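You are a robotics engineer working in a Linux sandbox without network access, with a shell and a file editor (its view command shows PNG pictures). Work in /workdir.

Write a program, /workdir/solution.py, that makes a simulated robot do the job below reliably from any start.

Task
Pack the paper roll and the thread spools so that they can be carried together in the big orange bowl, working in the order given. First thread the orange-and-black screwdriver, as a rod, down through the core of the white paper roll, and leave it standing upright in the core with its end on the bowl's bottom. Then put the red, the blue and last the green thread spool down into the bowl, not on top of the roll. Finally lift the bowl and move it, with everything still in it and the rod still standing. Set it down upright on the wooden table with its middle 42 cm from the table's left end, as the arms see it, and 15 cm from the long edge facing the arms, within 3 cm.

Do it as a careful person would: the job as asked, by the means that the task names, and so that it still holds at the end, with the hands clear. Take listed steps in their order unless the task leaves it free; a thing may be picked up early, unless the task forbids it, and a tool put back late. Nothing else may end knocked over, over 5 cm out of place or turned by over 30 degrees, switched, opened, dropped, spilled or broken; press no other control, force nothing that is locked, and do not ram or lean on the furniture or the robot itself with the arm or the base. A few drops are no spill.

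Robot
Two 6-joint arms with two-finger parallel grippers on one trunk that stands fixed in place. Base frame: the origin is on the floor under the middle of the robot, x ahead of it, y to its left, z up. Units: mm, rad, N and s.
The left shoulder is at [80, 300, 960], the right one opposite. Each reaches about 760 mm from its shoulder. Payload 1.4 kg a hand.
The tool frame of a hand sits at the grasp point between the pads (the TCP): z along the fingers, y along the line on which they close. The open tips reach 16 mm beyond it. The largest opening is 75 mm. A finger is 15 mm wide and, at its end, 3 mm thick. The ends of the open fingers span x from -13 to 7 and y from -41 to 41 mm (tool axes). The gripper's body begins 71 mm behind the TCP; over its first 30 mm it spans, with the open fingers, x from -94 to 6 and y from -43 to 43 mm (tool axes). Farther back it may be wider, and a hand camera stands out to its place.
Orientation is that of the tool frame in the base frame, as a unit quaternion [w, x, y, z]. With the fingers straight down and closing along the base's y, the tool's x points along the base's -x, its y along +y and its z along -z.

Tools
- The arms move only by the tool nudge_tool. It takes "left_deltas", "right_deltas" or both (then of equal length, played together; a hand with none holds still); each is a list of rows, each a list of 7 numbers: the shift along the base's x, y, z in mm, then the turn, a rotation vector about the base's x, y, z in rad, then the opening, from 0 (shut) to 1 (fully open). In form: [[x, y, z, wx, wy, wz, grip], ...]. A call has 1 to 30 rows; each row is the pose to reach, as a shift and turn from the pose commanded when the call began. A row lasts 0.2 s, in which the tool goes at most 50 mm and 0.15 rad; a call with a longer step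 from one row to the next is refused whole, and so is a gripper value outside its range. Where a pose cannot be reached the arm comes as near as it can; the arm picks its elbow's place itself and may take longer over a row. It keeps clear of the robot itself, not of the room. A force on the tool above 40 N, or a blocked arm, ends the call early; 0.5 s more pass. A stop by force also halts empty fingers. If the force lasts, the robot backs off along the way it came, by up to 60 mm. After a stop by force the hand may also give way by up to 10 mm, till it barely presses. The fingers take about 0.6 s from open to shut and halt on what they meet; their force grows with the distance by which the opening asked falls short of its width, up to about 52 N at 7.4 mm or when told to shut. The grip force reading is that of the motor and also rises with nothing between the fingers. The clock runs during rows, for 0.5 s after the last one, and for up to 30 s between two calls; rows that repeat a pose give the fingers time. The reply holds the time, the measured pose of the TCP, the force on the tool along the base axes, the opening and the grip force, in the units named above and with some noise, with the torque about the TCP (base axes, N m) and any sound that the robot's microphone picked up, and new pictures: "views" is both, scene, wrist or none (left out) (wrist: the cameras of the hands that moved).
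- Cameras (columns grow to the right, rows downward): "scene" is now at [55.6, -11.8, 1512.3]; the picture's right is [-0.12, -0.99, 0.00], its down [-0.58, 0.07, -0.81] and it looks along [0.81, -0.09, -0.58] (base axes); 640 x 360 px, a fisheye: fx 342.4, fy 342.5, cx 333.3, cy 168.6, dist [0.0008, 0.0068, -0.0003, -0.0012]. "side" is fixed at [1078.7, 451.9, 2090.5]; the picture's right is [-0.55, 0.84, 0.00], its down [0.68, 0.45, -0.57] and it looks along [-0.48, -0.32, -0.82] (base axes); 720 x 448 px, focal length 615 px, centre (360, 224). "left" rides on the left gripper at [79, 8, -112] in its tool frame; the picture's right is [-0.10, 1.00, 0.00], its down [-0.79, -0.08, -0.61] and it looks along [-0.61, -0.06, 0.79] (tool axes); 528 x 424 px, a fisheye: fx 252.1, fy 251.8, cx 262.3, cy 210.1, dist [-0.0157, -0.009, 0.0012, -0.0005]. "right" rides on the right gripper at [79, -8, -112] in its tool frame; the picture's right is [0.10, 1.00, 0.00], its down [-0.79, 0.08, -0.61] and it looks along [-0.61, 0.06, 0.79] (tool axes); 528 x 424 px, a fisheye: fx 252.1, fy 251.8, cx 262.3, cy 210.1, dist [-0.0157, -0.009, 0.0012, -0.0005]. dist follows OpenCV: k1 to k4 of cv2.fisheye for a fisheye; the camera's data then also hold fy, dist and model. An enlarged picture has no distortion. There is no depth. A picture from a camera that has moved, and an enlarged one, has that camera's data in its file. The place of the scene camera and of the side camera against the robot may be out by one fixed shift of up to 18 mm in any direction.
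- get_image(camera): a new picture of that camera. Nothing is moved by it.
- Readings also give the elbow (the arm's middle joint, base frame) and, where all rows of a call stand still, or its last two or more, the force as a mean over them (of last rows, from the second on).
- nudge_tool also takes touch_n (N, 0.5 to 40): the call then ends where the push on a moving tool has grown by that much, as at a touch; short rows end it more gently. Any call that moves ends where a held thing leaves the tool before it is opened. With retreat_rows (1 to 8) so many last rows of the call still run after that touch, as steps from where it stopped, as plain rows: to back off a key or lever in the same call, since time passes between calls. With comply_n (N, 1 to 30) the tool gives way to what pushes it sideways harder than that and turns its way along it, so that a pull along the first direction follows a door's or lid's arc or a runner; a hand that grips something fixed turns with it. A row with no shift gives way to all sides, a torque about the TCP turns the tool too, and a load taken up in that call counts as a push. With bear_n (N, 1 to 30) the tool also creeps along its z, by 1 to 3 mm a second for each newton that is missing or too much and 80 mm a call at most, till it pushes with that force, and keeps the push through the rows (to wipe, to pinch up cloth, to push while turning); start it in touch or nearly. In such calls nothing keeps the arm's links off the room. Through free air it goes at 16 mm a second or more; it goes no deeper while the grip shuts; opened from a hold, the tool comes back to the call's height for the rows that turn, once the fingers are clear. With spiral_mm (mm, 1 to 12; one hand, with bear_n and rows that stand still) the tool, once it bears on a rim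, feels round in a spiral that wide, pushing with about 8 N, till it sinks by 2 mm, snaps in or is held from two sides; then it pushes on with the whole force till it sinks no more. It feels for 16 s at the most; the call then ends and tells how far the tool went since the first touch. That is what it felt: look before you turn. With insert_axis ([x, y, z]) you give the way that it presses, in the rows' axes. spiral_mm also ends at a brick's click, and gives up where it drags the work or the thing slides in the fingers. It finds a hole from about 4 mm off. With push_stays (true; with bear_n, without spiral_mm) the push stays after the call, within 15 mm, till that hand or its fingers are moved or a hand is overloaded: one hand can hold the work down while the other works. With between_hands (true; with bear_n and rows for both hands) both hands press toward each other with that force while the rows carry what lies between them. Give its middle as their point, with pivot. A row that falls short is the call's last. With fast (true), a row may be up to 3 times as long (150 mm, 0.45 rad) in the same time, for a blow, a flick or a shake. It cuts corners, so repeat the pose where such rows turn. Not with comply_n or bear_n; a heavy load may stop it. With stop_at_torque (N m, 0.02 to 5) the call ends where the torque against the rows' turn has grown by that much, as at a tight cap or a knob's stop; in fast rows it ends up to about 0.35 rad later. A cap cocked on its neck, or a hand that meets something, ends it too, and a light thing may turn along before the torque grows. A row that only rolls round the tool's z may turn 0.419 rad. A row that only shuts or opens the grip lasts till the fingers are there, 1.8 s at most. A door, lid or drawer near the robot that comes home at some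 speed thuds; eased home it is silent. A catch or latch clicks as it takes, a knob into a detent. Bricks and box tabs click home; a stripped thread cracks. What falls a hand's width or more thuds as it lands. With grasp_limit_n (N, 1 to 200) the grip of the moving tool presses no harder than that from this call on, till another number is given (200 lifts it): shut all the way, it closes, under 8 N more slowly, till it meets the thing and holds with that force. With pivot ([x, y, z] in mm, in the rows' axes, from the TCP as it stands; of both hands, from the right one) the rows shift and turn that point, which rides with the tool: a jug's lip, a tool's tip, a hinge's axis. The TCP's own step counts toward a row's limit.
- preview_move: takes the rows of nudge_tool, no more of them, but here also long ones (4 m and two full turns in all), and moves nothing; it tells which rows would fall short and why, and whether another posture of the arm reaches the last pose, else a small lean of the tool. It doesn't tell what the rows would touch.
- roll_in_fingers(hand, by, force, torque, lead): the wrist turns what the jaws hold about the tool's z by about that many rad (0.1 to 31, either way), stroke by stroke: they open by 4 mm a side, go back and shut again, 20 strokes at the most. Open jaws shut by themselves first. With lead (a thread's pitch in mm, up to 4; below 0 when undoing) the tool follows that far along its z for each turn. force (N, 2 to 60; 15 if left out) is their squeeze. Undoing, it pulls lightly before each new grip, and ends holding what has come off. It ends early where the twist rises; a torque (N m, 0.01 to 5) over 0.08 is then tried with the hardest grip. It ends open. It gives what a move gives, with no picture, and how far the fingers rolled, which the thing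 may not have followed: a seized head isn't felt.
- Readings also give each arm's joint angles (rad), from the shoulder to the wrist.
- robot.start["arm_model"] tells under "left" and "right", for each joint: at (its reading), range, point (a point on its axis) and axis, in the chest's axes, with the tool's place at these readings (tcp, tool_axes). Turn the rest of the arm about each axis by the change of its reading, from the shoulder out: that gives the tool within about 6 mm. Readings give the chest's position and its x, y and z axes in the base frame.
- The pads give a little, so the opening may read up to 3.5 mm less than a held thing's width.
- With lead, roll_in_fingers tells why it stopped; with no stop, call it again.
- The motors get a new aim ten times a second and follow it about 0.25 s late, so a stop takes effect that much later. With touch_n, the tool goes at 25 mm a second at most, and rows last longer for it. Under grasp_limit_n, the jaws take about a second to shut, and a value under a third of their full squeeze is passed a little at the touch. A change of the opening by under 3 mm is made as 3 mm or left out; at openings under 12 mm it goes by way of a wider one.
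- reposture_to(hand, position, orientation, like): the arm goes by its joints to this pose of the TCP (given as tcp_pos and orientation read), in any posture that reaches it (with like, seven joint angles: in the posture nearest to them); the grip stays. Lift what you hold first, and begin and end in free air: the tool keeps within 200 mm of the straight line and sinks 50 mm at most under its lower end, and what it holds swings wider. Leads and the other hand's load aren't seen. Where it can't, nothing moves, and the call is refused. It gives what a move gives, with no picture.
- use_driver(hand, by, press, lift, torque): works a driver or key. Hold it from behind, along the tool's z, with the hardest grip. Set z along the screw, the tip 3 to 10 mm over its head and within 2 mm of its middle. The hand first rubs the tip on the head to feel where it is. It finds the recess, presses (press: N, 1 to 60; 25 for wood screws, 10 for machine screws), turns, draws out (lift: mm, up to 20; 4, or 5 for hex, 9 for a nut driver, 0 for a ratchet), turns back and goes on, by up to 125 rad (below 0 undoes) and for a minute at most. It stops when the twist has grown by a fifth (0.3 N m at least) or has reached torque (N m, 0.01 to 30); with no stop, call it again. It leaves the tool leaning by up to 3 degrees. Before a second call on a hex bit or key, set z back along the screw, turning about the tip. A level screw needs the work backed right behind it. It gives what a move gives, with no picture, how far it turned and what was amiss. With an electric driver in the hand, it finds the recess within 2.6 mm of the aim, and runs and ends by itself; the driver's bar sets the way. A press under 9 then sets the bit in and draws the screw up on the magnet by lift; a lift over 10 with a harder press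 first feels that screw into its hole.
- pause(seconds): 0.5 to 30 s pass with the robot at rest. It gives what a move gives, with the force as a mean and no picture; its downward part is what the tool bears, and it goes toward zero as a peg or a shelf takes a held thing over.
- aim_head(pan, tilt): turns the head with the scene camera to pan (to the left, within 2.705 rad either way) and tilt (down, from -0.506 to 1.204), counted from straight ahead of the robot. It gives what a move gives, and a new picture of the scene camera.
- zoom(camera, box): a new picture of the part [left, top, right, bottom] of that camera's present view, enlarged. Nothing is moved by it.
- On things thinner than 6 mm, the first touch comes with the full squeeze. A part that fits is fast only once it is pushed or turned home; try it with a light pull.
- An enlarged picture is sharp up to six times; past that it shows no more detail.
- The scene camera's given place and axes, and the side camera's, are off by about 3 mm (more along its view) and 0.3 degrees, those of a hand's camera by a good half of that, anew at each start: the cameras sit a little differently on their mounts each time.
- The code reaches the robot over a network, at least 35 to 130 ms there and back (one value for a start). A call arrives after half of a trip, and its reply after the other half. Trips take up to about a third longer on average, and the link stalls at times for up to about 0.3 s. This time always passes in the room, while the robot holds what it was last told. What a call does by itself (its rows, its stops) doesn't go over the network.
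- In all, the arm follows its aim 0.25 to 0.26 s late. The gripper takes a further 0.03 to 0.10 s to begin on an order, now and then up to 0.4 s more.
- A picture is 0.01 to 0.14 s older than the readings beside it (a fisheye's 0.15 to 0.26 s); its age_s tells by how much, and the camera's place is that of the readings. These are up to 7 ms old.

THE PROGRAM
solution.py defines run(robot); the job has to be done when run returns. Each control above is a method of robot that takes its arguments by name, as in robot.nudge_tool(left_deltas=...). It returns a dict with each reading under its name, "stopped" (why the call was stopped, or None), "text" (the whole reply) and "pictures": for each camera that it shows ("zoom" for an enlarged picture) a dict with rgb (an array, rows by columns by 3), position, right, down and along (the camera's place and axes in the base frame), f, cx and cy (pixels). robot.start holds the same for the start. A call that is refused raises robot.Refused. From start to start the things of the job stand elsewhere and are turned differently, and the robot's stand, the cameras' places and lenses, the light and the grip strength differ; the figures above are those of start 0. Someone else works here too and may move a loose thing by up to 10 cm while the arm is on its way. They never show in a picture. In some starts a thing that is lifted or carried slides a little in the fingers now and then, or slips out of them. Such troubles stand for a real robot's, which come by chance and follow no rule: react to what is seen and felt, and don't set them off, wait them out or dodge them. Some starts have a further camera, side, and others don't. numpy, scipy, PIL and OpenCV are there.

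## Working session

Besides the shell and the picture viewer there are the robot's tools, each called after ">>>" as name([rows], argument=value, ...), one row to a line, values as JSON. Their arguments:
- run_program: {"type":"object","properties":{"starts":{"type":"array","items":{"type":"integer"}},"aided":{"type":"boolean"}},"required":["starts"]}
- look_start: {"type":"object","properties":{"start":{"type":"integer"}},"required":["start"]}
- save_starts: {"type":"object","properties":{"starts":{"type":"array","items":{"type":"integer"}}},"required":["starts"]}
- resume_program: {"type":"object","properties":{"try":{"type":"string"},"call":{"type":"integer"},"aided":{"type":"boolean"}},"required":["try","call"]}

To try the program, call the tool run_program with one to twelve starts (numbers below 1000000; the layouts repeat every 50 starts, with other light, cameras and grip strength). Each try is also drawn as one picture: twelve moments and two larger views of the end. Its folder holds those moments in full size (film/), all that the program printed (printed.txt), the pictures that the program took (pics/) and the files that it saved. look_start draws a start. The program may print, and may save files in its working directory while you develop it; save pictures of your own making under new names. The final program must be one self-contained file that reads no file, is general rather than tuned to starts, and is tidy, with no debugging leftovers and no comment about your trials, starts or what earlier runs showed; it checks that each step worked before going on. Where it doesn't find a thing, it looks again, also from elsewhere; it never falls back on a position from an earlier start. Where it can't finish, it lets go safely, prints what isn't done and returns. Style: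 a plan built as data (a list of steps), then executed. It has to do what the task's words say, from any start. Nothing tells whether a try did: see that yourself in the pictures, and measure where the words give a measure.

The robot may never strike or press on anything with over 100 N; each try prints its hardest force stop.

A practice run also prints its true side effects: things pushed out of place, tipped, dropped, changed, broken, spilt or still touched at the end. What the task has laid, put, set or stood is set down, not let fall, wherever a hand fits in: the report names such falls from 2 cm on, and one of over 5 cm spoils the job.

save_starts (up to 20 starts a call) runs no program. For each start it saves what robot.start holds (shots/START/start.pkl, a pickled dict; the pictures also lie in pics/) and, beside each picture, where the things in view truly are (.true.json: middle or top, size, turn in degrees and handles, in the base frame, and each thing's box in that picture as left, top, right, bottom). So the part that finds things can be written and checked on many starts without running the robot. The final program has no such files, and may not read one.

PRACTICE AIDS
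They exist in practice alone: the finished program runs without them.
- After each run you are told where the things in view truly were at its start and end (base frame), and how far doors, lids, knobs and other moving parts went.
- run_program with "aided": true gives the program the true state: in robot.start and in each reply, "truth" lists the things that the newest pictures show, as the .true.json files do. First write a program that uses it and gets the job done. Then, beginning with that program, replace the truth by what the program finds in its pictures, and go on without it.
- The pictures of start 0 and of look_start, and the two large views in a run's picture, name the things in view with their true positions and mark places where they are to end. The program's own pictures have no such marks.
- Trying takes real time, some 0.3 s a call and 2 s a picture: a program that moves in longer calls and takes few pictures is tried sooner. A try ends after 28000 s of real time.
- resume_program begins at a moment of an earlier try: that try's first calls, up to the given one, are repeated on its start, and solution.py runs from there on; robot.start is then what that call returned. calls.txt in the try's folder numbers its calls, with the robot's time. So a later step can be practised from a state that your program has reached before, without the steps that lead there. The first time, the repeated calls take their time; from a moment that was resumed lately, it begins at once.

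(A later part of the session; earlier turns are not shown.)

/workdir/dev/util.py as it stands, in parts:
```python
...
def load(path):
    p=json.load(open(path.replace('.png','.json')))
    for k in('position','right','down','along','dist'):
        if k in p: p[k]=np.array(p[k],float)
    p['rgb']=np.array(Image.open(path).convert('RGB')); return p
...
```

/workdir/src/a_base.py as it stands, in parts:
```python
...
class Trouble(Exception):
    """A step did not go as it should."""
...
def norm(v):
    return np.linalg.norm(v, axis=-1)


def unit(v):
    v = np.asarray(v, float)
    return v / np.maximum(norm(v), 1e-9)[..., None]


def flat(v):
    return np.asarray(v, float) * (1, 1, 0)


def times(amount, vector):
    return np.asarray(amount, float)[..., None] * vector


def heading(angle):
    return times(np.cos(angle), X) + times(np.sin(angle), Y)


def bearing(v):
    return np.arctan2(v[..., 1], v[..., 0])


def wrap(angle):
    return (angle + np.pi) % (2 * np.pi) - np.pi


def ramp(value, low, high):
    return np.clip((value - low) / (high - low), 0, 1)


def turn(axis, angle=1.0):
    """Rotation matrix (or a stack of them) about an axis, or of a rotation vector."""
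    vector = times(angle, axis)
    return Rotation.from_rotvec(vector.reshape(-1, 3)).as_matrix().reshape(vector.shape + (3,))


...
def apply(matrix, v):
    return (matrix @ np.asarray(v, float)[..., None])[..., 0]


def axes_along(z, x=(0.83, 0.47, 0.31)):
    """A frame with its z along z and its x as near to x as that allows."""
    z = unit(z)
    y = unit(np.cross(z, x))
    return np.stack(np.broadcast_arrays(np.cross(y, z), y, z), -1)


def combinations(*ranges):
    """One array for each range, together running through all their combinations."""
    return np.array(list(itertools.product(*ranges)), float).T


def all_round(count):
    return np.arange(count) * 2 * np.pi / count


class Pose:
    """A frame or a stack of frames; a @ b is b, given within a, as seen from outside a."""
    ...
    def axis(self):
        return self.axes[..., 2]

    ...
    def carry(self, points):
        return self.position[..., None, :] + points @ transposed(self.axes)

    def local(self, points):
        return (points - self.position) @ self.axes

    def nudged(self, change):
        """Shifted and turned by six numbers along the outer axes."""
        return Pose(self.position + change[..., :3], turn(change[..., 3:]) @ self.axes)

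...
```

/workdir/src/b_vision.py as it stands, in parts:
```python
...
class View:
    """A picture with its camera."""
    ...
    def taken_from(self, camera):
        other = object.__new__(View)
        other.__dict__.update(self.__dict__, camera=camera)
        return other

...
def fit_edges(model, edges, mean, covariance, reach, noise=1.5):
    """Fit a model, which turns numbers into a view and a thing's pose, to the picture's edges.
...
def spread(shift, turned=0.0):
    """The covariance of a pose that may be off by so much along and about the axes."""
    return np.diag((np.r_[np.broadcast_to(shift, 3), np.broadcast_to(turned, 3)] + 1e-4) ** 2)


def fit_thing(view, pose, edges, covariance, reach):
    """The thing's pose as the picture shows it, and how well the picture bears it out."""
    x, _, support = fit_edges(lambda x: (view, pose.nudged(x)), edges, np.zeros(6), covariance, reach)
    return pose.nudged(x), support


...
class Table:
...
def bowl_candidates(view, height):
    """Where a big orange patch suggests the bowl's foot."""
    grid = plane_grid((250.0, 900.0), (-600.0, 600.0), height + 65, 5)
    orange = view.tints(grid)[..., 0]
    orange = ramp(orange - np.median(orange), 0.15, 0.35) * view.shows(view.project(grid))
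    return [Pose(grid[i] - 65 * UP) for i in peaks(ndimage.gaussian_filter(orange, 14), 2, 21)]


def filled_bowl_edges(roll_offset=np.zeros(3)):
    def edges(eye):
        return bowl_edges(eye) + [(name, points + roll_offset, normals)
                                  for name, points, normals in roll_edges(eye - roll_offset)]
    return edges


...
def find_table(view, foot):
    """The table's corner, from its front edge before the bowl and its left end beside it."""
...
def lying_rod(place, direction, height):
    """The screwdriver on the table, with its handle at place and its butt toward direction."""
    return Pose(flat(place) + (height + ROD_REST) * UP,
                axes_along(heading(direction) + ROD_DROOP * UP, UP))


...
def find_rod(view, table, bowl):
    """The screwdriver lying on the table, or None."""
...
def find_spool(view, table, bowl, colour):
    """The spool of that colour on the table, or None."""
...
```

```bash
cd /workdir; cat > src/c_arm.py <<'E'
# ---------------------------------------------------------------- the arms

# The six joints used here are: azimuth, shoulder, elbow, pitch, yaw and roll.
JOINT_LOW = np.array([-1.6, -1.4, 0.50, -1.536, -1.536, -1.92])
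JOINT_HIGH = np.array([1.6, 2.0, 2.9, 1.536, 1.536, 1.92])
SHOULDER_OUT, UPPER_ARM, WRIST_LINK = 20.0, 264.0, 74.0
FOREARM = np.array([245.0, 0.0, 60.0])
TOOL_OFFSET = np.array([44.0, 0.0, 166.3])
DOWNWARD = np.diag([-1.0, 1.0, -1.0])
CAMERA_AT = np.array([79.0, 0.0, -112.0])
CLEAR_SIGHT = np.array([-0.25, 0.0, 0.97])    # from the camera, past the fingers
FULL_OPENING = 75.0
PAD = np.array([-4.0, 0.0, 3.0])              # the middle of the fingers' ends

# A finger as (z, lowest x, thickness) in the tool's frame; its other side is at x = 6.
FINGER = np.array([(-68, -96, 30), (-52, -96, 28), (-45, -72, 24), (-33, -55, 18), (-23, -45, 13),
                   (-13, -34, 9), (0, -22, 6), (8, -14, 4.5), (16, -6, 3)])
FINGER_SKIN = np.array([
    (x, y, z) for z in np.r_[16:-30:-5, -36:-69:-8]
    for low, thick in [[np.interp(z, FINGER[:, 0], FINGER[:, k]) for k in (1, 2)]]
    for x in np.linspace(low, 6, 2 + int(-low / 22)) for y in (0, thick)])
# The rest of the hand as spheres (x, y, z, radius), and the whole of it roughly.
HAND = np.array(
    [(x, y, -79, 10) for x in np.linspace(-82, -4, 5) for y in np.linspace(-40, 40, 5)]
    + [(-44, 0, z, 30) for z in (-112, -130, -148)] + [(-81, 0, -95, 15), (-44, 0, -166, 40)]
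    + [(x, 0, -113, 8) for x in range(-10, 70, 13)] + [(79, 0, -113, 25)], float)
ROUGH_HAND = np.array([(-8, 0, -15, 45), (-44, 0, -75, 68), (-44, 0, -150, 45),
                       (30, 0, -113, 25), (79, 0, -113, 25)], float)

# What may be wrong with an arm's readings: lasting errors of its joints, errors of its
# joints that go with the posture, its base's place, and its camera's seat.
LASTING, PASSING, BASE, SEAT = slice(0, 6), slice(6, 12), slice(12, 15), slice(15, 21)
ERROR_SPREAD = np.r_[np.radians([1.5, 1.5, 1.5, 3, 3, 4.5]), np.radians([0.3, 0.3, 0.3, 0.5, 0.5, 0.5]),
                     [9, 9, 7], [1.2, 1.2, 1.5], np.radians([0.2, 0.2, 0.2])]


def forward(base, joints):
    """The tool's pose, and spheres round the forearm and the wrist."""
    azimuth, shoulder, elbow, pitch, yaw, roll = np.moveaxis(joints, -1, 0)
    plane = turn(UP, azimuth)
    elbow_at = base + apply(plane, SHOULDER_OUT * X + apply(turn(Y, shoulder), UPPER_ARM * UP))
    pitch_at = elbow_at + apply(plane @ turn(Y, shoulder + elbow - np.pi / 2), FOREARM)
    link = plane @ turn(Y, shoulder + elbow + pitch - np.pi)
    wrist_at = pitch_at - WRIST_LINK * link[..., 2]
    axes = link @ turn(X, yaw) @ turn(UP, roll) @ DOWNWARD
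    centres = [elbow_at + share * (pitch_at - elbow_at) for share in (0, 0.25, 0.5, 0.75, 1)]
    centres = np.stack(centres + [wrist_at + 50 * link[..., 0]], -2)
    return Pose(wrist_at + apply(axes, TOOL_OFFSET), axes), centres


def inverse(base, pose):
    """The joints for a pose of the tool; beyond reach the elbow comes out straight."""
    wrist = pose.position - apply(pose.axes, TOOL_OFFSET) - base
    azimuth = bearing(wrist)
    rest = turn(UP, -azimuth) @ pose.axes @ DOWNWARD
    yaw = np.arcsin(np.clip(-rest[..., 1, 2], -1, 1))
    tilt = np.arctan2(rest[..., 0, 2], rest[..., 2, 2])
    roll = np.arctan2(rest[..., 1, 0], rest[..., 1, 1])
    out = norm(wrist[..., :2]) + WRIST_LINK * np.sin(tilt) - SHOULDER_OUT
    up = wrist[..., 2] + WRIST_LINK * np.cos(tilt)
    lower = norm(FOREARM)
    bend = np.arccos(np.clip((out ** 2 + up ** 2 - UPPER_ARM ** 2 - lower ** 2)
                             / (2 * UPPER_ARM * lower), -1, 1))
    shoulder = np.arctan2(out, up) - np.arctan2(lower * np.sin(bend), UPPER_ARM + lower * np.cos(bend))
    elbow = bend + np.arctan2(FOREARM[2], FOREARM[0])
    return np.stack([azimuth, shoulder, elbow, tilt + np.pi - shoulder - elbow, yaw, roll], -1)


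def leeway(joints):
    """How far the joints are from their limits."""
    return np.minimum(joints - JOINT_LOW, JOINT_HIGH - joints).min(-1)


def hand_axes(direction, tilt, side=0.0):
    """The fingers tilted from the vertical toward a direction, and then sideways."""
    return turn(UP, direction) @ turn(X, side) @ turn(Y, -tilt) @ DOWNWARD


def way_out(pose):
    """The most upward way that runs along the fingers' faces."""
    across = pose.axes[..., 1]
    return unit(UP - times(across[..., 2], across))


def hand_spheres(opening):
    finger = FINGER_SKIN + 0.5 * opening * Y
    skin = np.concatenate([finger, finger * (1, -1, 1)])
    return np.r_[np.c_[skin, np.zeros(len(skin))], HAND]


class Arm:
    """One arm: its readings, what is known of their errors, and what it holds."""

    def __init__(self, name, readings):
        self.name, self.readings = name, readings
        self.side = 1 if name == "left" else -1
        self.base = np.array([60.0, 300.0 * self.side, 960.0])
        self.parking = np.array([0.9 * self.side, 0, 1.5, 1.3, 0, 0])
        self.error, self.covariance = np.zeros(21), np.diag(ERROR_SPREAD ** 2)
        self.sighted_at = self.joints
        self.opening = FULL_OPENING
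        self.load = None        # the name of the thing in the fingers
        self.hold = None        # its pose in the tool's frame

    @property
    def joints(self):
        j, side = self.readings[f"{self.name}_joint angles"], self.side
        return np.array([-side * j[0], j[1], j[3], j[4], side * (j[5] - np.pi / 2), side * j[6]])

    @property
    def width(self):
        return self.readings[f"{self.name}_grip_width"]

    @property
    def read_pose(self):
        w, x, y, z = self.readings[f"{self.name}_orientation"]
        return Pose(self.readings[f"{self.name}_tcp_pos"], Rotation.from_quat([x, y, z, w]).as_matrix())

    @property
    def pose(self):
        return self.model(self.joints)[0]

    def model(self, joints, error=None):
        error = self.error if error is None else error
        return forward(self.base + error[BASE], joints + error[LASTING] + error[PASSING])

    def joints_for(self, pose):
        return inverse(self.base + self.error[BASE], pose) - self.error[LASTING] - self.error[PASSING]

    def spheres(self, joints, hand):
        """Centres and radii of the arm's spheres, with those given for the hand."""
        pose, links = self.model(joints)
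        return (np.concatenate([pose.carry(hand[:, :3]), links], -2),
                np.r_[hand[:, 3], np.full(links.shape[-2], 45.0)])

    def true_view(self, view, error=None):
        """A picture of this arm's camera, just taken, as from where that camera truly is."""
        error = self.error if error is None else error
        seat = forward(self.base, self.joints)[0].inverse @ view.camera
        return view.taken_from(self.model(self.joints, error)[0] @ seat.nudged(error[SEAT]))

    def sight(self, view, thing, edges, covariance, reach, least):
        """Learn from a picture of a thing where the arm and the thing are; None if it isn't there."""
        kept = np.ones(21)
        kept[PASSING] = np.exp(-norm(self.joints - self.sighted_at))
        prior = self.covariance * np.outer(kept, kept) + np.diag((1 - kept ** 2) * ERROR_SPREAD ** 2)
        x, posterior, support = fit_edges(
            lambda x: (self.true_view(view, x[:21]), thing.nudged(x[21:])), edges,
            np.r_[kept * self.error, np.zeros(6)], linalg.block_diag(prior, covariance), reach)
        if support < least:
            return None
        self.error, self.covariance, self.sighted_at = x[:21], posterior[:21, :21], self.joints
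        return thing.nudged(x[21:])


E
cat > dev/tc.py <<'E'
import sys,pickle,json,glob,time
exec(''.join(open(f'src/{f}.py').read() for f in ('a_base','b_vision','c_arm')))
np.set_printoptions(precision=1,suppress=True,linewidth=190)
for s in (0,3,5,8,14,16,24,31,33):
    t0=time.time()
    T,log=pickle.load(open(f'runs/005_start{s}/log.pkl','rb')); Z={t:View(list(r['pictures'].values())[0]) for t,_,r in log[:9]}
    v=Z['head']; c=bowl_candidates(v,TABLE_ABOUT)[0]; b,su=fit_thing(v,c,filled_bowl_edges(),spread((100,100,20)),40); b,su2=fit_thing(Z['plastic bowl'],b,filled_bowl_edges(),spread((100,100,20)),8)
    tab,sc=find_table(v,b.position)
    th={n+' thread spool':find_spool(Z['L'],tab,b,n) for n in THREADS}; th['cross screwdriver']=find_rod(Z['R'],tab,b)
    rd=dict(log[0][1]); arms={h:Arm(h,rd) for h in ('left','right')}; cnt={'left':0,'right':0}
    print(s,end=' ')
    for k,(tag,r,rep) in enumerate(log[9:]):
        rd.update(r); cam=list(rep['pictures'])[0]; h=cam if cam!='zoom' else h; a=arms[h]; view=View(rep['pictures'][cam])
        if tag=='cal':
            cnt[h]+=1
            if cnt[h]>int(sys.argv[1]): continue
            p=a.pose; ok=a.sight(view,b,filled_bowl_edges(),spread(0.7),45 if cnt[h]<3 else 20,0.5); print('%.0f'%norm(a.pose.position-p.position) if ok else 'X',end=' ')
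        elif tag.startswith('hoverz'):
            n=tag[7:]; p=a.pose.inverse@th[n]; sp=spread((2,2,1),(0,0,0.04))
            ok=a.sight(view,th[n],rod_edges if 'cross' in n else spool_edges,sp,14,0.4)
            print(n[0],(a.pose.inverse@ok).position-p.position if ok else 'X',end=' ')
    print(round(time.time()-t0,1))
E
python3 dev/tc.py 4;  python3 dev/tc.py 9
```

```text
0 6 5 3 1 r [4.5 2.  0. ] r [-0.4 -1.2 -0.2] b [ 0.  -3.2  0. ] b [ 0.4 -2.3 -0.3] g [-1.   3.  -0.3] g [-0.2 -1.8 -0.4] 8 7 3 2 c [ 3.1 -2.6  0.3] c [-0.2  0.7  0.2] 3.9
3 11 6 7 1 r [ 0.5 -1.1 -0.2] r [-0.1  2.  -0. ] b [-0.3 -0.4  0.2] b [ 0.1  0.2 -0. ] g [-1.5  0.5  0.4] g [-0.7 -0.2  0.2] 8 4 2 5 c [ 2.7 -2.5  1.6] c [ 1.2 -0.1  0.5] 4.0
5 15 3 8 2 r [ 4.5 -5.3 -0.3] r [-0.3 -1.4 -0.7] b [ 0.5  2.6 -0.3] b [-0.4 -2.1 -0.5] g [ 0.7  0.5 -0.1] g [-0.4 -0.1 -0.7] 5 4 6 4 c [-4.1 -2.9  1.5] c X 4.5
8 13 5 8 1 r [ 0.5 -3.8 -1.4] r [ 2.7 -3.  -0.4] b [ 0.4  0.4 -0. ] g [ 0.5  1.8 -0.2] g [ 0.2  0.1 -0.2] 7 6 3 1 c [-0.6  0.4  1.2] c [-0.2 -0.6  1.4] 3.5
14 7 5 3 1 r [ 7.5  0.5 -0.7] r [ 1.8 -0.6 -0.6] b [-0.7  0.7 -0.4] b [ 0.9 -0.4 -0.4] g [-2.5  0.3 -0.8] g [-0.  -0.9 -0.6] 5 8 4 3 c [ 4.6 -0.4  0.4] c [2.8 0.8 0.3] 3.6
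16 12 3 4 1 r [ 3.7 -3.3  0. ] r [ 1.1  0.  -0.4] b [-0.6 -1.5 -0.3] g [ 1.1  1.4 -0. ] g [ 0.1 -0.7 -0.5] 6 1 3 5 c [-1.9  3.1  1.8] c [-0.   0.4  0.3] 3.5
24 12 10 5 3 r [ 1.3 -3.8  1. ] r [ 0.1 -0.7  0.2] b [-0.1  0.9  0.3] b [-0.  -1.3 -0.1] g [1.1 0.7 0.5] g [-1.5 -0.9 -0.3] 12 4 10 3 3.3
31 15 9 6 5 r [-0.5 -4.1 -2. ] r [ 4.3 -1.  -0. ] g [ 0.6  3.2 -0.7] g [ 1.  -2.  -0.8] 15 10 6 4 c [ 1.2 -0.6  1.1] c X 3.2
33 15 6 14 2 r [-5.3 -4.7  1.5] r [0.5 0.9 0.9] b [1.7 2.5 0.6] b [-0.9  1.   0.6] g [ 0.4 -1.2 -0. ] g [ 0.4  1.9 -0.1] 9 5 4 3 c [-3.8 -0.7  2.6] c [ 0.4 -0.2  1.8] 3.6
0 6 5 3 1 4 3 5 1 2 r [0.4 5.5 0.1] r [-0.3 -0.6 -0.1] b [-0.2 -3.2  0.2] b [ 0.5 -2.  -0.2] g [-1.6  2.5 -0.4] g [-0.1 -1.7 -0.4] 8 7 3 2 1 4 3 3 1 c [-0.7 -0.8  0.2] c [-0.3  1.   0.3] 5.5
3 11 6 7 1 5 2 4 2 1 r [ 1.   1.7 -0.1] r [-0.3  1.9 -0.1] b [ 0.1 -0.1  0.2] b [ 0.  -0.  -0.1] g [-1.4  0.5  0.3] g [-0.8 -0.6  0. ] 8 4 2 5 3 3 3 3 1 c X c [-0.6 -1.4 -0.1] 5.5
5 15 3 8 2 6 1 4 1 1 r [ 3.3 -2.   0.2] r [ 0.1 -0.8 -0.5] b [ 0.5  2.9 -0.3] b [ 0.3 -1.8 -0.2] g [-0.8  0.3 -0.2] g [-0.3  0.1 -0.6] 5 4 6 4 3 1 1 4 3 c [-3.4 -5.4  0.9] c X 5.2
8 13 5 8 1 4 4 4 2 1 r [-0.6 -1.7 -0.8] r [ 2.7 -3.  -0.4] b [0.5 0.7 0.1] g [ 0.5  1.7 -0.2] g [ 0.2 -0.1 -0.3] 7 6 3 1 0 2 2 2 3 c X c [-2.8  1.8  0.8] 5.5
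14 7 5 3 1 5 2 5 2 2 r [ 2.7  2.4 -0.6] r [ 1.8 -0.1 -0.6] b [-0.8  0.6 -0.4] b [ 1.1 -0.2 -0.4] g [-3.4 -0.7 -0.9] g [-0.  -0.9 -0.6] 5 8 4 3 2 2 2 2 3 c [-1.2  0.3  0.1] c [2.7 0.5 0.2] 5.0
16 12 3 4 1 5 1 5 2 1 r [ 3.2 -0.8  0.1] r [ 1.3  0.6 -0.3] b [-1.1 -1.5 -0.3] g [ 0.7  1.  -0. ] g [ 0.2 -0.4 -0.4] 6 1 3 5 3 2 4 2 2 c [-0.9 -1.7  0.7] c [0.1 1.3 0.5] 5.3
24 12 10 5 3 4 2 2 1 1 r [ 0.9 -0.7  1.1] r [ 0.1 -0.2  0.2] b [-0.1  0.3  0. ] b [ 0.  -1.1 -0.1] g [ 1.2 -0.1  0.4] g [-1.6 -0.8 -0.3] 12 4 10 3 2 3 2 3 2 4.8
31 15 9 6 5 7 5 4 4 1 r [ 4.5 -0.4  0.7] r [ 4.9 -0.4  0.1] g [-0.5  2.5 -0.8] g [ 1.3 -1.7 -0.8] 15 10 6 4 4 4 4 4 4 c [-2.7 -3.6  0. ] c [ 0.  -0.8  0.5] 5.3
33 15 6 14 2 5 3 8 3 1 r [-2.3 -1.9  1.5] r [0.5 0.9 0.6] b [1.2 2.6 0.4] b [-1.2  1.   0.4] g [ 0.6 -0.9 -0.1] g [ 0.2  1.9 -0.1] 9 5 4 3 3 3 2 4 1 c [-5.7 -0.1  1.4] c X 4.9
```

```bash
cd /workdir; ls runs/005_start0 runs/005_start0/pics | head -30; head -12 runs/005_start0/calls.txt | cut -c1-200; python3 - <<'E'
import pickle
T,log=pickle.load(open('runs/005_start0/log.pkl','rb'))
r=log[12][1]; print({k:v for k,v in r.items() if k not in('pictures','truth','arm_model')})
print({k:v for k,v in log[12][2].items() if k not in('pictures','truth')})
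E
```

```text
runs/005_start0:
calls.txt
film
film.png
log.pkl
pics
printed.txt
solution.py

runs/005_start0/pics:
000_left.json
000_left.png
000_right.json
000_right.png
000_scene.json
000_scene.png
000_side.json
000_side.png
006_scene.json
006_scene.png
007_zoom.json
007_zoom.png
008_zoom.json
008_zoom.png
009_zoom.json
009_zoom.png
010_zoom.json
010_zoom.png
011_zoom.json
011_zoom.png
1 1.6 s nudge_tool
2 4.1 s nudge_tool
3 5.7 s nudge_tool
4 8.2 s nudge_tool
5 9.5 s aim_head
6 9.6 s zoom
7 9.8 s zoom
8 9.9 s zoom
9 10.1 s zoom
10 10.2 s zoom
11 10.3 s zoom
12 10.5 s zoom
{'stopped': None, 'text': "t: 24.2\nleft_tcp_pos: [357.4, 49.2, 1095.0]\nleft_orientation: [0.51, 0.274, 0.816, 0.008]\nleft_wrist_force: [1.3, -4.0, 3.5]\nleft_wrist_torque: [0.06, 0.07, 0.07]\nleft_grip_width: 75.0\nleft_gripper_force: 0.0\nleft_joint angles: [0.918, -0.178, 0.0, 1.859, 0.478, 2.098, -0.016]\nleft_elbow: [43.9, 320.9, 1220.2]\nright_tcp_pos: [245.7, -532.6, 1057.1]\nright_orientation: [0.148, 0.427, 0.889, -0.072]\nright_wrist_force: [1.3, -0.1, 0.1]\nright_wrist_torque: [0.0, 0.05, 0.02]\nright_grip_width: 75.0\nright_gripper_force: 0.2\nright_joint angles: [-0.895, 0.002, 0.0, 1.508, 1.302, 1.573, -0.002]\nright_elbow: [73.0, -316.1, 1224.1]\nleft joints allow a turn about the tool's z of: [2.094, -2.094]\nchest position: [-0.1, 0.2, 960.1]\nchest axes: [[1.0, 0.0, 0.0], [0.0, 1.0, 0.0], [0.0, 0.0, 1.0]]\nhead pan, tilt: [0.002, 0.901]", 't': 24.2, 'left_tcp_pos': [357.4, 49.2, 1095.0], 'left_orientation': [0.51, 0.274, 0.816, 0.008], 'left_wrist_force': [1.3, -4.0, 3.5], 'left_wrist_torque': [0.06, 0.07, 0.07], 'left_grip_width': 75.0, 'left_gripper_force': 0.0, 'left_joint angles': [0.918, -0.178, 0.0, 1.859, 0.478, 2.098, -0.016], 'left_elbow': [43.9, 320.9, 1220.2], 'right_tcp_pos':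 [245.7, -532.6, 1057.1], 'right_orientation': [0.148, 0.427, 0.889, -0.072], 'right_wrist_force': [1.3, -0.1, 0.1], 'right_wrist_torque': [0.0, 0.05, 0.02], 'right_grip_width': 75.0, 'right_gripper_force': 0.2, 'right_joint angles': [-0.895, 0.002, 0.0, 1.508, 1.302, 1.573, -0.002], 'right_elbow': [73.0, -316.1, 1224.1], 'chest position': [-0.1, 0.2, 960.1], 'chest axes': [[1.0, 0.0, 0.0], [0.0, 1.0, 0.0], [0.0, 0.0, 1.0]], 'head pan, tilt': [0.002, 0.901], "left joints allow a turn about the tool's z of": [2.094, -2.094], "right joints allow a turn about the tool's z of": [2.094, -2.094]}
{'stopped': None, 'text': 'taken', 'taken': ''}
```

```bash
cd /workdir; python3 - <<'E'
s=open('src/c_arm.py').read()
old=s[s.index('    def __init__(self, name, readings):'):s.index('    @property\n    def pose(self):')]
new='''    def __init__(self, name, start):
        self.name = name
        self.side = 1 if name == "left" else -1
        self.base = np.array([60.0, 300.0 * self.side, 960.0])
        self.parking = np.array([0.9 * self.side, 0, 1.5, 1.3, 0, 0])
        self.read(start)
        self.error, self.covariance = np.zeros(21), np.diag(ERROR_SPREAD ** 2)
        self.sighted_at = self.joints
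        self.opening = FULL_OPENING
        self.load = None        # the name of the thing in the fingers
        self.hold = None        # its pose in the tool's frame

    def read(self, reply):
        if f"{self.name}_tcp_pos" in reply:
            w, x, y, z = reply[f"{self.name}_orientation"]
            axes = Rotation.from_quat([x, y, z, w]).as_matrix()
            self.read_pose = Pose(reply[f"{self.name}_tcp_pos"], axes)
            self.joints = inverse(self.base, self.read_pose)
            self.width = reply[f"{self.name}_grip_width"]
            self.force = np.array(reply[f"{self.name}_wrist_force"])

'''
s=s.replace(old,new)
s=s.replace("seat = forward(self.base, self.joints)[0].inverse @ view.camera","seat = self.read_pose.inverse @ view.camera")
open('src/c_arm.py','w').write(s)
E
cat > src/d_scene.py <<'E'
# ---------------------------------------------------------------- where the arms can go

ROOMY = 22.0            # clearance kept on free moves
TABLE_MARGIN = 20.0     # the table counts as this much larger
CLUTTER_HEIGHT = 220.0  # other things may stand behind those of the job, up to this height


def between(start, stop, count):
    return start + times(np.linspace(0, 1, count), stop - start)


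class Scene:
    """What is known of the table, the things and the arms."""

    def __init__(self, arms):
        self.arms = arms
        self.table = None
        self.bowl = None
        self.loose = {}         # poses of things on the table
        self.packed = {}        # poses of things in the bowl, within the bowl's frame
        self.clutter_from = 0.0
        self.random = np.random.default_rng(0)

    @property
    def things(self):
        return {"bowl": self.bowl, **self.loose,
                **{name: self.bowl @ pose for name, pose in self.packed.items()}}

    @property
    def bowl_edges(self):
        return filled_bowl_edges(self.packed["roll"].position)

    def push_back_clutter(self):
        farthest = max(pose.carry(SHAPES[name].skin)[:, 0].max() for name, pose in self.things.items())
        self.clutter_from = max(self.clutter_from, farthest + 35)

    def distance(self, points, ignore=()):
        """How far points are from the things, from what may stand behind them and from the table."""
        height = points[..., 2] - self.table.height
        gaps = [np.maximum(self.clutter_from - points[..., 0], height - CLUTTER_HEIGHT)]
        if "table" not in ignore:
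            gaps.append(np.maximum(height, -self.table.inset(points) - TABLE_MARGIN))
        gaps += [SHAPES[name].distance(pose.local(points))
                 for name, pose in self.things.items() if name not in ignore]
        return np.min(gaps, 0)

    def clearance(self, arm, joints, opening=None, ignore=(), laden=False):
        """The least gap round the arm at each of these joints; laden counts in what it holds."""
        hand = hand_spheres(arm.opening if opening is None else opening)
        if laden and arm.load:
            skin = arm.hold.carry(SHAPES[arm.load].skin)
            hand = np.r_[hand, np.c_[skin, np.zeros(len(skin))]]
        centres, radii = arm.spheres(joints, hand)
        gaps = self.distance(centres, ignore)
        for other in self.arms:
            if other is not arm and other.name not in ignore:
                for centre, radius in zip(*other.spheres(other.joints, ROUGH_HAND)):
                    gaps = np.minimum(gaps, norm(centres - centre) - radius - 15)
        return (gaps - radii).min(-1)

    def ease(self, arm, poses, least_gap, ample_gap, **how):
        """A cost for each pose: none with room and reach to spare, infinite where they lack."""
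        joints = arm.joints_for(poses)
        spare = leeway(joints)
        gaps = np.full(spare.shape, -np.inf)
        reached = np.flatnonzero(spare > 0.04)
        for chunk in np.array_split(reached, len(reached) // 500 + 1):
            if len(chunk):
                gaps.flat[chunk] = self.clearance(arm, joints.reshape(-1, 6)[chunk], **how)
        cost = (1 - ramp(spare, 0.04, 0.25)) ** 2 + 2 * (1 - ramp(gaps, least_gap, ample_gap)) ** 2
        return np.where(gaps > least_gap, cost, np.inf)

    def route(self, arm, goal):
        """Joints to pass on a short way to the goal that keeps clear, with the load over the table."""
        def room(joints):
            gaps = self.clearance(arm, joints, laden=True)
            if arm.load:
                gaps = np.minimum(gaps, self.table.inset((arm.model(joints)[0] @ arm.hold).position))
            return gaps

        ends = np.array([arm.joints, goal])
        end_poses, end_room = arm.model(ends)[0], room(ends)

        def free(joints):
            away = norm(arm.model(joints)[0].position[:, None] - end_poses.position)
            return room(joints) > np.minimum(ROOMY, (end_room - 2 + 0.1 * away).min(1))

        for scatter in (0.0, 0.2, 0.35, 0.6):
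            nodes = ends
            if scatter:
                raised = end_poses + combinations((0, -50, -120), (0,), (30, 70, 130, 200)).T[:, None]
                tries = np.r_[arm.joints_for(raised).reshape(-1, 6),
                              between(*ends, 250) + self.random.normal(0, scatter, (250, 6))]
                tries = tries[leeway(tries) > 0.08]
                nodes = np.r_[ends, tries[free(tries)]]
            corners = arm.spheres(nodes, ROUGH_HAND)[0]
            lengths = (norm(corners[:, None] - corners).max(-1) + 80 * norm(nodes[:, None] - nodes))
            costs, checked = lengths + 30, set()
            for _ in range(300):
                before = dijkstra(costs, indices=1, return_predecessors=True)[1]
                if before[0] < 0:
                    break
                chain = [0]
                while chain[-1] != 1:
                    chain.append(before[chain[-1]])
                for a, b in set(zip(chain, chain[1:])) - checked:
                    if not free(between(nodes[a], nodes[b], int(lengths[a, b] / 15) + 3)).all():
                        costs[a, b] = costs[b, a] = np.inf
                        break
                    checked.add((a, b))
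                else:
                    return nodes[chain]
        raise Trouble(f"the {arm.name} arm has no clear way")

    def viewpoints(self, arm, target, distances, gap):
        """Joints at which the hand's camera looks at the target from one of these distances."""
        direction, tilt, roll, distance = combinations(
            np.linspace(-0.9, 0.9, 7), np.linspace(0.1, 1.3, 7), np.linspace(-1.6, 1.6, 9), distances)
        axes = hand_axes(bearing(target - arm.base) + direction, tilt) @ turn(UP, roll)
        poses = Pose(target - apply(axes, times(distance, CLEAR_SIGHT) + CAMERA_AT), axes)
        joints = arm.joints_for(poses)
        good = np.isfinite(self.ease(arm, poses, gap, gap + 1, laden=True))
        return joints[good & (leeway(joints) > 0.15) & (poses.position[:, 0] > 300)]


# ---------------------------------------------------------------- how to take and put things

HOVER = 60.0
TIP_GAP = 2.5           # between the fingers' ends and the table
SPOOL_HOLD = 19.0       # above a standing spool's middle
GRASP_TILTS = np.arange(-0.7, 1.1, 0.1)
OPENINGS = {"screwdriver": 56.0, "bowl": 36.0, **dict.fromkeys(THREADS, 56.0)}
RELEASE_PLAY = 9.0      # how far the fingers open to let a spool go
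CORE_DEPTH = ROLL_TOP - BOWL_FLOOR
THREADING_DEPTHS = np.array([-35.0, 0.0, 30.0, 65.0, CORE_DEPTH])


def cheapest(costs, lack):
    if not np.isfinite(costs).any():
        raise Trouble(lack)
    return np.unravel_index(np.argmin(costs), costs.shape)


def grasps(scene, arm, name, thing, opening):
    """Poses to take a thing from the table, and their costs, by (direction, tilt, side).

    thing may be a stack of poses that all stand or all lie.
    """
    target, sides = thing.position, np.linspace(-0.2, 0.2, 5)
    if name == "screwdriver":
        directions = bearing(thing.axis)[..., None] + all_round(2)
    elif np.max(thing.lean) > 0.5:
        directions = bearing(thing.axis)[..., None] + all_round(4)
    else:
        directions = bearing(target - arm.base)[..., None] + np.linspace(-0.9, 0.9, 13)
        target, sides = target + SPOOL_HOLD * UP, np.zeros(1)
    axes = hand_axes(directions[..., None, None], GRASP_TILTS[:, None], sides)
    poses = Pose(target[..., None, None, None, :] - apply(axes, PAD), axes)
    hand = hand_spheres(opening)
    lowest = poses.position[..., 2] + (axes[..., 2, :] @ hand[:, :3].T - hand[:, 3]).min(-1)
    held_back = np.maximum(scene.table.height + TIP_GAP - lowest, 0)
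    way = way_out(poses)
    poses = poses + times(held_back, way)
    costs = (held_back / 6) ** 2 + np.abs(sides)
    costs = costs + scene.ease(arm, poses, 3, 18, opening=opening, ignore=("table", name))
    costs[(held_back > 8) | (leeway(arm.joints_for(poses + HOVER * way)) < 0.04)] = np.inf
    camera = poses.position + apply(axes, CAMERA_AT)
    costs[camera[..., 2] < scene.table.height + 38] = np.inf
    return poses, costs


def threading_poses(scene, hold, direction, lean, depth):
    """The tool's pose that has the screwdriver's tip so deep in the core."""
    level = axes_along(hold.axis, UP).T
    axes = turn(UP, direction) @ turn(Y, lean) @ level
    mouth = scene.things["roll"].at(ROLL_TOP)
    return Pose(mouth + times(-ROD_TIP - depth, axes @ hold.axis) - axes @ hold.position, axes)


def threading(scene, arm, hold):
    """The best way of the hand down to the core's bottom, as (direction, leans), and its cost."""
    direction, first, last = combinations(
        bearing(scene.bowl.position - arm.base) + np.linspace(-0.9, 0.9, 13),
        np.linspace(-0.3, 0.06, 7), (-0.12, -0.06, 0.0, 0.06))
    leans = first[:, None] + times(last - first, ramp(THREADING_DEPTHS, -35, CORE_DEPTH))
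    poses = threading_poses(scene, hold, direction[:, None], leans, THREADING_DEPTHS)
    spare = leeway(arm.joints_for(poses)).min(1)
    costs = np.where(spare > 0.04, (1 - ramp(spare, 0.04, 0.25)) ** 2, np.inf)
    costs += 2 * abs(first) + 3 * (0.06 - last)
    costs += scene.ease(arm, poses[:, -1], 8, 25, opening=FULL_OPENING)
    best = costs.argmin()
    return (direction[best], leans[best]), costs[best]


def rod_handling(scene, arm):
    """How to take the screwdriver, and a pose to lay it down in first if it can't go straight in."""
    rod, opening = scene.loose["screwdriver"], OPENINGS["screwdriver"]
    poses, costs = grasps(scene, arm, "screwdriver", rod, opening)
    onward = np.full(costs.shape[:2], np.inf)
    for tilt in np.flatnonzero(GRASP_TILTS < 0):
        onward[0, tilt] = threading(scene, arm, poses[0, tilt, 2].inverse @ rod)[1]
    direct = costs + onward[..., None]
    if direct.min() < 2.0:
        return poses[cheapest(direct, "")], None

    inset, aside, direction = combinations(
        np.arange(40.0, 170.0, 25), np.arange(-210.0, 220.0, 35),
        np.add.outer((-np.pi / 2, np.pi / 2), (-0.4, 0, 0.4)).ravel())
    places = arm.base + times(aside, Y)
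    places += times(inset - (places - scene.table.corner) @ scene.table.inward, X)
    laid = lying_rod(places, bearing(places - arm.base) + direction, scene.table.height)
    gaps = scene.distance(laid.carry(SHAPES["screwdriver"].skin), ("table", "screwdriver")).min(1)
    laid = laid[(gaps > 30) & (scene.table.inset(laid.at(ROD_TIP)) > 5)]
    laid_poses, laid_costs = grasps(scene, arm, "screwdriver", laid, opening)
    again = (laid_costs + onward[..., None]).min((1, 2, 3))
    again += norm(laid.position - rod.position) / 300 + 1 - ramp(scene.table.inset(laid.position), 40, 70)
    total = again[:, None, None] + 0.5 * (laid_costs.min(-1) + costs.min(-1))
    if direct.min() < total.min() + 1.0:
        return poses[cheapest(direct, "")], None
    place, way, tilt = cheapest(total, "the screwdriver can't be taken where it lies")
    return (poses[way, tilt, costs[way, tilt].argmin()],
            laid_poses[place, way, tilt, laid_costs[place, way, tilt].argmin()])


def spool_placing(scene, arm, width):
    """The hand's pose that has its spool lowest in the gap round the roll, within the bowl's frame."""
    around, slant, tilt, radius = combinations(
        all_round(24), (-0.3, 0.0, 0.3), np.arange(0.3, 1.05, 0.1), (68.0, 71.0, 74.0, 77.0, 80.0))
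    axes = hand_axes(around + np.pi + slant, tilt)
    poses = Pose(times(radius, heading(around)) - apply(axes, arm.hold.position), axes)
    above = scene.bowl @ poses + (ROLL_TOP + HOVER) * UP
    poses = poses[(leeway(arm.joints_for(above)) > 0.04)
                  & (leeway(arm.joints_for(scene.bowl @ poses + 60 * UP)) > 0.04)]
    skin = arm.hold.carry(SHAPES[arm.load].skin)
    hand = hand_spheres(width + RELEASE_PLAY)
    best, lowest = None, None
    for height in np.r_[ROLL_TOP + 30:85:-10, 85:35:-2]:
        lowered = scene.bowl @ poses + height * UP
        hand_gaps = (scene.distance(lowered.carry(hand[:, :3])) - hand[:, 3]).min(-1)
        spool_gaps = scene.distance(lowered.carry(skin)).min(-1)
        fits = (hand_gaps > 2.5) & (spool_gaps > 0.5)
        if not fits.any():
            break
        poses = poses[fits]
        crowding = sum(1 - ramp(norm(flat((lowered[fits] @ arm.hold).position - other.position)), 35, 60)
                       for name, other in scene.things.items() if name in THREADS)
        costs = (height - 0.7 * np.minimum(hand_gaps[fits], 6) + 8 * crowding
                 + 4 * (1 - ramp(leeway(arm.joints_for(lowered[fits])), 0.04, 0.25)))
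        if lowest is None or costs.min() < lowest:
            best, lowest = poses[costs.argmin()] + height * UP, costs.min()
    if best is None or (best @ arm.hold).position[2] > 85:
        raise Trouble("the hand finds no room to put the spool down in the bowl")
    return best


def rim_grasps(scene, shift):
    """For both hands, poses on opposite sides of the rim that they can also reach after the shift."""
    around, tilt = np.meshgrid(np.pi / 2 + np.linspace(-0.9, 0.9, 19), np.arange(0.2, 1.15, 0.05),
                               indexing="ij")
    options = []
    for arm in scene.arms:
        side = around if arm.side > 0 else around - np.pi
        axes = hand_axes(around - np.pi / 2, tilt, -0.14 * arm.side)
        poses = Pose(102.5 * heading(side) + 85 * UP - apply(axes, PAD), axes)
        start = scene.bowl @ poses
        costs = scene.ease(arm, start, 2, 9, opening=OPENINGS["bowl"], ignore=("left", "right"))
        for moved in (start + HOVER * way_out(start), start + shift, start + shift + HOVER * UP):
            spare = leeway(arm.joints_for(moved))
            costs += np.where(spare > 0.04, (1 - ramp(spare, 0.04, 0.25)) ** 2, np.inf)
        options.append((poses, costs + 0.5 * tilt))
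    best, = cheapest(sum(costs.min(1) for _, costs in options), "the hands can't reach the bowl's rim")
    return [poses[best, costs[best].argmin()] for poses, costs in options]


E
cat > dev/tp.py <<'E'
import sys,pickle,json,glob,time
exec(''.join(open(f'src/{f}.py').read() for f in ('a_base','b_vision','c_arm','d_scene')))
np.set_printoptions(precision=2,suppress=True,linewidth=190)
def world(s,rng=None):
    st=pickle.load(open(f'shots/{s}/start.pkl','rb'))
    T={t['name']:t for f in glob.glob(f'shots/{s}/pics/*.true.json') for t in json.load(open(f))['things']}
    arms=[Arm(h,st) for h in('left','right')]
    for a in arms:
        a.joints=a.parking.copy()
        if rng: a.error[LASTING]=rng.uniform(-1,1,6)*np.radians([1.6,1.5,1.5,3,3,6])
    sc=Scene(arms); e=T['table edge']['top']; sc.table=Table(np.array([e[0]-125,e[1]+950,900.]),X,-Y)
    sc.bowl=Pose(flat(T['plastic bowl']['centre'])+900*UP); sc.packed={'roll':Pose(np.zeros(3))}
    t=T['cross screwdriver']; d=np.radians(t['yaw'])+np.pi
    sc.loose={'screwdriver':lying_rod(np.array(t['centre'])+56*heading(d),d,900.)}
    for c in THREADS: sc.loose[c]=Pose(T[c+' thread spool']['centre'])
    sc.push_back_clutter()
    return sc
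def tilts(p): return np.degrees([np.arccos(-p.axis[2]),np.arcsin(p.axes[2,1])]).round()
if __name__=='__main__':
  for s in map(int,sys.argv[1:]):
    t0=time.time(); sc=world(s,np.random.default_rng(s)); L,R=sc.arms; print(s,end=' ')
    try:
        for k in range(3):
            g,lay=rod_handling(sc,R); hold=g.inverse@sc.loose['screwdriver']; print(tilts(g),end=' ')
            if lay is None: break
            r=lay@hold; sc.loose['screwdriver']=lying_rod(r.position,bearing(r.axis),900.); print('->',r.position[:2].round(),np.degrees(bearing(r.axis)).round(),end=' ')
        (d,leans),c=threading(sc,R,hold); print('thread',round(d,2),leans[[0,-1]],round(c,2),end=' ')
        del sc.loose['screwdriver']; ax=unit(UP+0.17*heading(d)); sc.packed['screwdriver']=Pose(7*UP+160*ax,axes_along(ax))
    except Trouble as e: print('TROUBLE',e,end=' ')
    print(round(time.time()-t0,1),end='\n    ')
    for c in THREADS:
        try:
            p,co=grasps(sc,L,c,sc.loose[c],56); co=co+abs(GRASP_TILTS-0.6)[:,None]; i=cheapest(co,'no grasp'); L.load=c; L.hold=p[i].inverse@sc.loose.pop(c)
            b=spool_placing(sc,L,30); sp=b@L.hold; print(c[0],tilts(p[i])[0],round(co[i],1),'>',tilts(b)[0],'az',np.degrees(bearing(sp.position)).round(),'r',norm(sp.position[:2]).round(),'h',sp.position[2].round(),end=' | ')
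            sc.packed[c]=Pose(70*unit(flat(sp.position))+51*UP)
        except Trouble as e: print('TROUBLE',c,e,end=' ')
    try:
        goal=sc.table.corner+141*X-420*Y; gs=rim_grasps(sc,goal-sc.bowl.position); print('rim',np.degrees(bearing(gs[0].position)).round(),[tilts(g)[0] for g in gs],end=' ')
    except Trouble as e: print('TROUBLE',e,end=' ')
    print(round(time.time()-t0,1))
E
python3 dev/tp.py 0 1 2 3 4 5 16 25 31 2>&1 | sed 's/np.float64//g'
```

```text
0 [29.  0.] -> [ 450. -265.] -85.0 [23.  0.] thread 0.45 [0.   0.06] 0.0 6.1
    r 34.0 0.0 > 29.0 az 135.0 r 74.0 h 63.0 | b 34.0 0.0 > 40.0 az 180.0 r 71.0 h 71.0 | g 34.0 0.0 > 34.0 az 105.0 r 74.0 h 75.0 | rim 87.0 [(30.0), (35.0)] 6.9
1 [34.  0.] -> [ 475. -335.] 85.0 [24. -6.] thread 0.35 [-0.06  0.06] 0.2 3.9
    r 46.0 0.2 > 57.0 az 135.0 r 74.0 h 83.0 | TROUBLE blue the hand finds no room to put the spool down in the bowl TROUBLE green the hand finds no room to put the spool down in the bowl rim 87.0 [(58.0), (41.0)] 4.0
2 [13. 11.] -> [ 450. -335.] -96.0 [29.  0.] thread 0.34 [0.   0.06] 0.0 5.0
    r 34.0 0.0 > 40.0 az 120.0 r 71.0 h 71.0 | b 34.0 0.0 > 40.0 az 165.0 r 71.0 h 71.0 | TROUBLE green the hand finds no room to put the spool down in the bowl rim 99.0 [(32.0), (44.0)] 5.5
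3 [17.  0.] -> [ 425. -405.] -106.0 [23.  0.] thread -0.14 [0.   0.06] 0.0 4.2
    r 34.0 0.0 > 40.0 az 120.0 r 71.0 h 71.0 | b 34.0 0.0 > 40.0 az 165.0 r 71.0 h 75.0 | TROUBLE green the hand finds no room to put the spool down in the bowl rim 81.0 [(38.0), (35.0)] 4.7
4 [0. 0.] -> [ 450. -265.] -85.0 [23.  0.] thread 0.45 [-0.06  0.06] 0.12 6.2
    r 52.0 0.3 > 46.0 az 135.0 r 71.0 h 71.0 | b 34.0 0.0 > 46.0 az 165.0 r 80.0 h 83.0 | TROUBLE green the hand finds no room to put the spool down in the bowl rim 81.0 [(49.0), (35.0)] 6.5
5 [23.  0.] thread 0.05 [0.   0.06] 0.0 0.5
    r 34.0 0.0 > 34.0 az 135.0 r 74.0 h 69.0 | b 40.0 0.1 > 40.0 az 165.0 r 74.0 h 71.0 | g 34.0 0.0 > 40.0 az 105.0 r 71.0 h 75.0 | rim 81.0 [(35.0), (27.0)] 1.1
16 [24.  6.] thread 0.34 [-0.12  0.06] 0.24 0.4
    r 34.0 0.0 > 46.0 az 135.0 r 74.0 h 77.0 | b 34.0 0.0 > 46.0 az 165.0 r 74.0 h 77.0 | TROUBLE green the hand finds no room to put the spool down in the bowl TROUBLE the hands can't reach the bowl's rim 0.7
25 [34.  0.] -> [ 375. -230.] 103.0 [23.  0.] thread 0.27 [-0.06  0.06] 0.12 7.2
    r 34.0 0.0 > 34.0 az 135.0 r 71.0 h 65.0 | b 34.0 0.0 > 40.0 az 180.0 r 71.0 h 71.0 | g 34.0 0.0 > 40.0 az 105.0 r 71.0 h 75.0 | rim 87.0 [(32.0), (35.0)] 7.9
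31 [46.  0.] -> [ 475. -370.] -77.0 [21. 11.] thread 0.07 [0.   0.06] 0.01 3.4
    r 40.0 0.1 > 52.0 az 135.0 r 74.0 h 81.0 | TROUBLE blue no grasp TROUBLE green the hand finds no room to put the spool down in the bowl rim 87.0 [(52.0), (38.0)] 3.6
```

```bash
cd /workdir; python3 - <<'E'
s=open('src/d_scene.py').read()
s=s.replace('''def grasps(scene, arm, name, thing, opening):''','''def backed_off(arm, poses, shift):
    """The poses shifted, with the fingers tipped up as far as the arm's reach then asks for."""
    moved = poses + shift
    tipped = np.zeros(moved.position.shape[:-1])
    for _ in range(6):
        result = moved @ Pose(np.zeros(3), turn(Y, -tipped))
        tipped = tipped + 0.06 * (arm.joints_for(result)[..., 2] < JOINT_LOW[2] + 0.12)
    return result


def grasps(scene, arm, name, thing, opening):''')
s=s.replace('''    costs[(held_back > 8) | (leeway(arm.joints_for(poses + HOVER * way)) < 0.04)] = np.inf
    camera = poses.position + apply(axes, CAMERA_AT)
    costs[camera[..., 2] < scene.table.height + 38] = np.inf
''','''    camera = poses.position + apply(axes, CAMERA_AT)
    costs[(held_back > 8) | (camera[..., 2] < scene.table.height + 33)] = np.inf
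    open_to = np.nonzero(np.isfinite(costs))
    above = backed_off(arm, poses[open_to], HOVER * way[open_to])
    costs[open_to] += np.where(leeway(arm.joints_for(above)) > 0.04, 0, np.inf)
''')
s=s.replace("    way = way_out(poses)\n","    way = way_out(poses)\n")
s=s.replace('''        all_round(24), (-0.3, 0.0, 0.3), np.arange(0.3, 1.05, 0.1), (68.0, 71.0, 74.0, 77.0, 80.0))''','''        all_round(36), SLANTS, np.arange(0.3, 1.05, 0.05), (69.0, 71.0, 73.0, 76.0))''')
s=s.replace('''    above = scene.bowl @ poses + (ROLL_TOP + HOVER) * UP
    poses = poses[(leeway(arm.joints_for(above)) > 0.04)
                  & (leeway(arm.joints_for(scene.bowl @ poses + 60 * UP)) > 0.04)]
''','''    poses = poses[leeway(arm.joints_for(scene.bowl @ poses + 70 * UP)) > 0.04]
''')
s=s.replace("np.r_[ROLL_TOP + 30:85:-10, 85:35:-2]","np.r_[90:35:-2]")
s=s.replace("RELEASE_PLAY = 9.0 ","SLANTS=np.arange(-1.5,1.51,0.25)\nRELEASE_PLAY = 7.0 ")
s=s.replace("np.arange(0.2, 1.15, 0.05)","np.arange(0.2, 1.3, 0.05)")
s=s.replace('''        poses = Pose(102.5 * heading(side) + 85 * UP - apply(axes, PAD), axes)
''','''        depth = np.interp(tilt, (0.8, 1.25), (17, 7))
        middle = PAD - times(depth / np.cos(tilt - 0.39), unit((0.38, 0, 0.92)))
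        poses = Pose(106 * heading(side) + RIM_HEIGHT * UP - apply(axes, middle), axes)
''')
s=s.replace("for moved in (start + HOVER * way_out(start), start + shift, start + shift + HOVER * UP):","for moved in (backed_off(arm, start, HOVER * way_out(start)), start + 35 * UP,\n                      start + shift, start + shift + 35 * UP):")
open('src/d_scene.py','w').write(s)
t=open('dev/tp.py').read()
t=t.replace("'r',norm(sp.position[:2]).round(),","'sl',np.degrees(wrap(bearing(b.axis)-bearing(-sp.position))).round(),'r',norm(sp.position[:2]).round(),")
open('dev/tp.py','w').write(t)
E
python3 dev/tp.py 0 1 2 3 4 5 16 25 31 2>&1 | sed 's/np.float64//g' | grep '^  '
```

```text
    r 34.0 0.0 > 32.0 az 110.0 sl -0.0 r 71.0 h 60.0 | b 34.0 0.0 > 32.0 az 170.0 sl 0.0 r 71.0 h 60.0 | g 34.0 0.0 > 34.0 az -150.0 sl -14.0 r 71.0 h 70.0 | rim 81.0 [(27.0), (30.0)] 9.7
    r 40.0 0.1 > 46.0 az 140.0 sl 0.0 r 71.0 h 74.0 | b 34.0 0.0 > 49.0 az 170.0 sl -14.0 r 73.0 h 82.0 | TROUBLE green the hand finds no room to put the spool down in the bowl rim 65.0 [(63.0), (32.0)] 4.2
    r 34.0 0.0 > 32.0 az 110.0 sl -0.0 r 71.0 h 60.0 | b 34.0 0.0 > 32.0 az 170.0 sl 0.0 r 71.0 h 60.0 | g 34.0 0.0 > 32.0 az 140.0 sl 0.0 r 76.0 h 68.0 | rim 92.0 [(30.0), (41.0)] 7.4
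    r 34.0 0.0 > 29.0 az 120.0 sl -0.0 r 73.0 h 60.0 | b 34.0 0.0 > 32.0 az 170.0 sl 0.0 r 71.0 h 60.0 | g 34.0 0.0 > 40.0 az 90.0 sl 14.0 r 71.0 h 74.0 | rim 73.0 [(38.0), (30.0)] 6.1
    r 46.0 0.2 > 34.0 az 140.0 sl 0.0 r 73.0 h 64.0 | b 34.0 0.0 > 40.0 az 170.0 sl 0.0 r 71.0 h 70.0 | g 34.0 0.0 > 40.0 az 110.0 sl 14.0 r 71.0 h 74.0 | rim 89.0 [(44.0), (35.0)] 7.0
    r 34.0 0.0 > 29.0 az 110.0 sl -0.0 r 73.0 h 60.0 | b 40.0 0.1 > 34.0 az 170.0 sl 0.0 r 71.0 h 60.0 | g 34.0 0.0 > 32.0 az 140.0 sl 0.0 r 76.0 h 68.0 | rim 92.0 [(30.0), (27.0)] 3.3
    r 34.0 0.0 > 34.0 az 140.0 sl 0.0 r 69.0 h 60.0 | b 34.0 0.0 > 40.0 az 180.0 sl 0.0 r 71.0 h 70.0 | g 34.0 0.0 > 40.0 az 110.0 sl 14.0 r 71.0 h 74.0 | rim 89.0 [(44.0), (69.0)] 1.8
    r 34.0 0.0 > 32.0 az 110.0 sl -0.0 r 71.0 h 60.0 | b 34.0 0.0 > 29.0 az 160.0 sl 0.0 r 73.0 h 60.0 | g 34.0 0.0 > 37.0 az -160.0 sl -0.0 r 71.0 h 66.0 | rim 86.0 [(30.0), (30.0)] 10.3
    r 34.0 0.0 > 40.0 az 140.0 sl 0.0 r 71.0 h 70.0 | b 52.0 0.3 > 49.0 az 180.0 sl -14.0 r 71.0 h 76.0 | g 34.0 0.0 > 43.0 az 110.0 sl 14.0 r 71.0 h 76.0 | rim 71.0 [(55.0), (32.0)] 4.0
```

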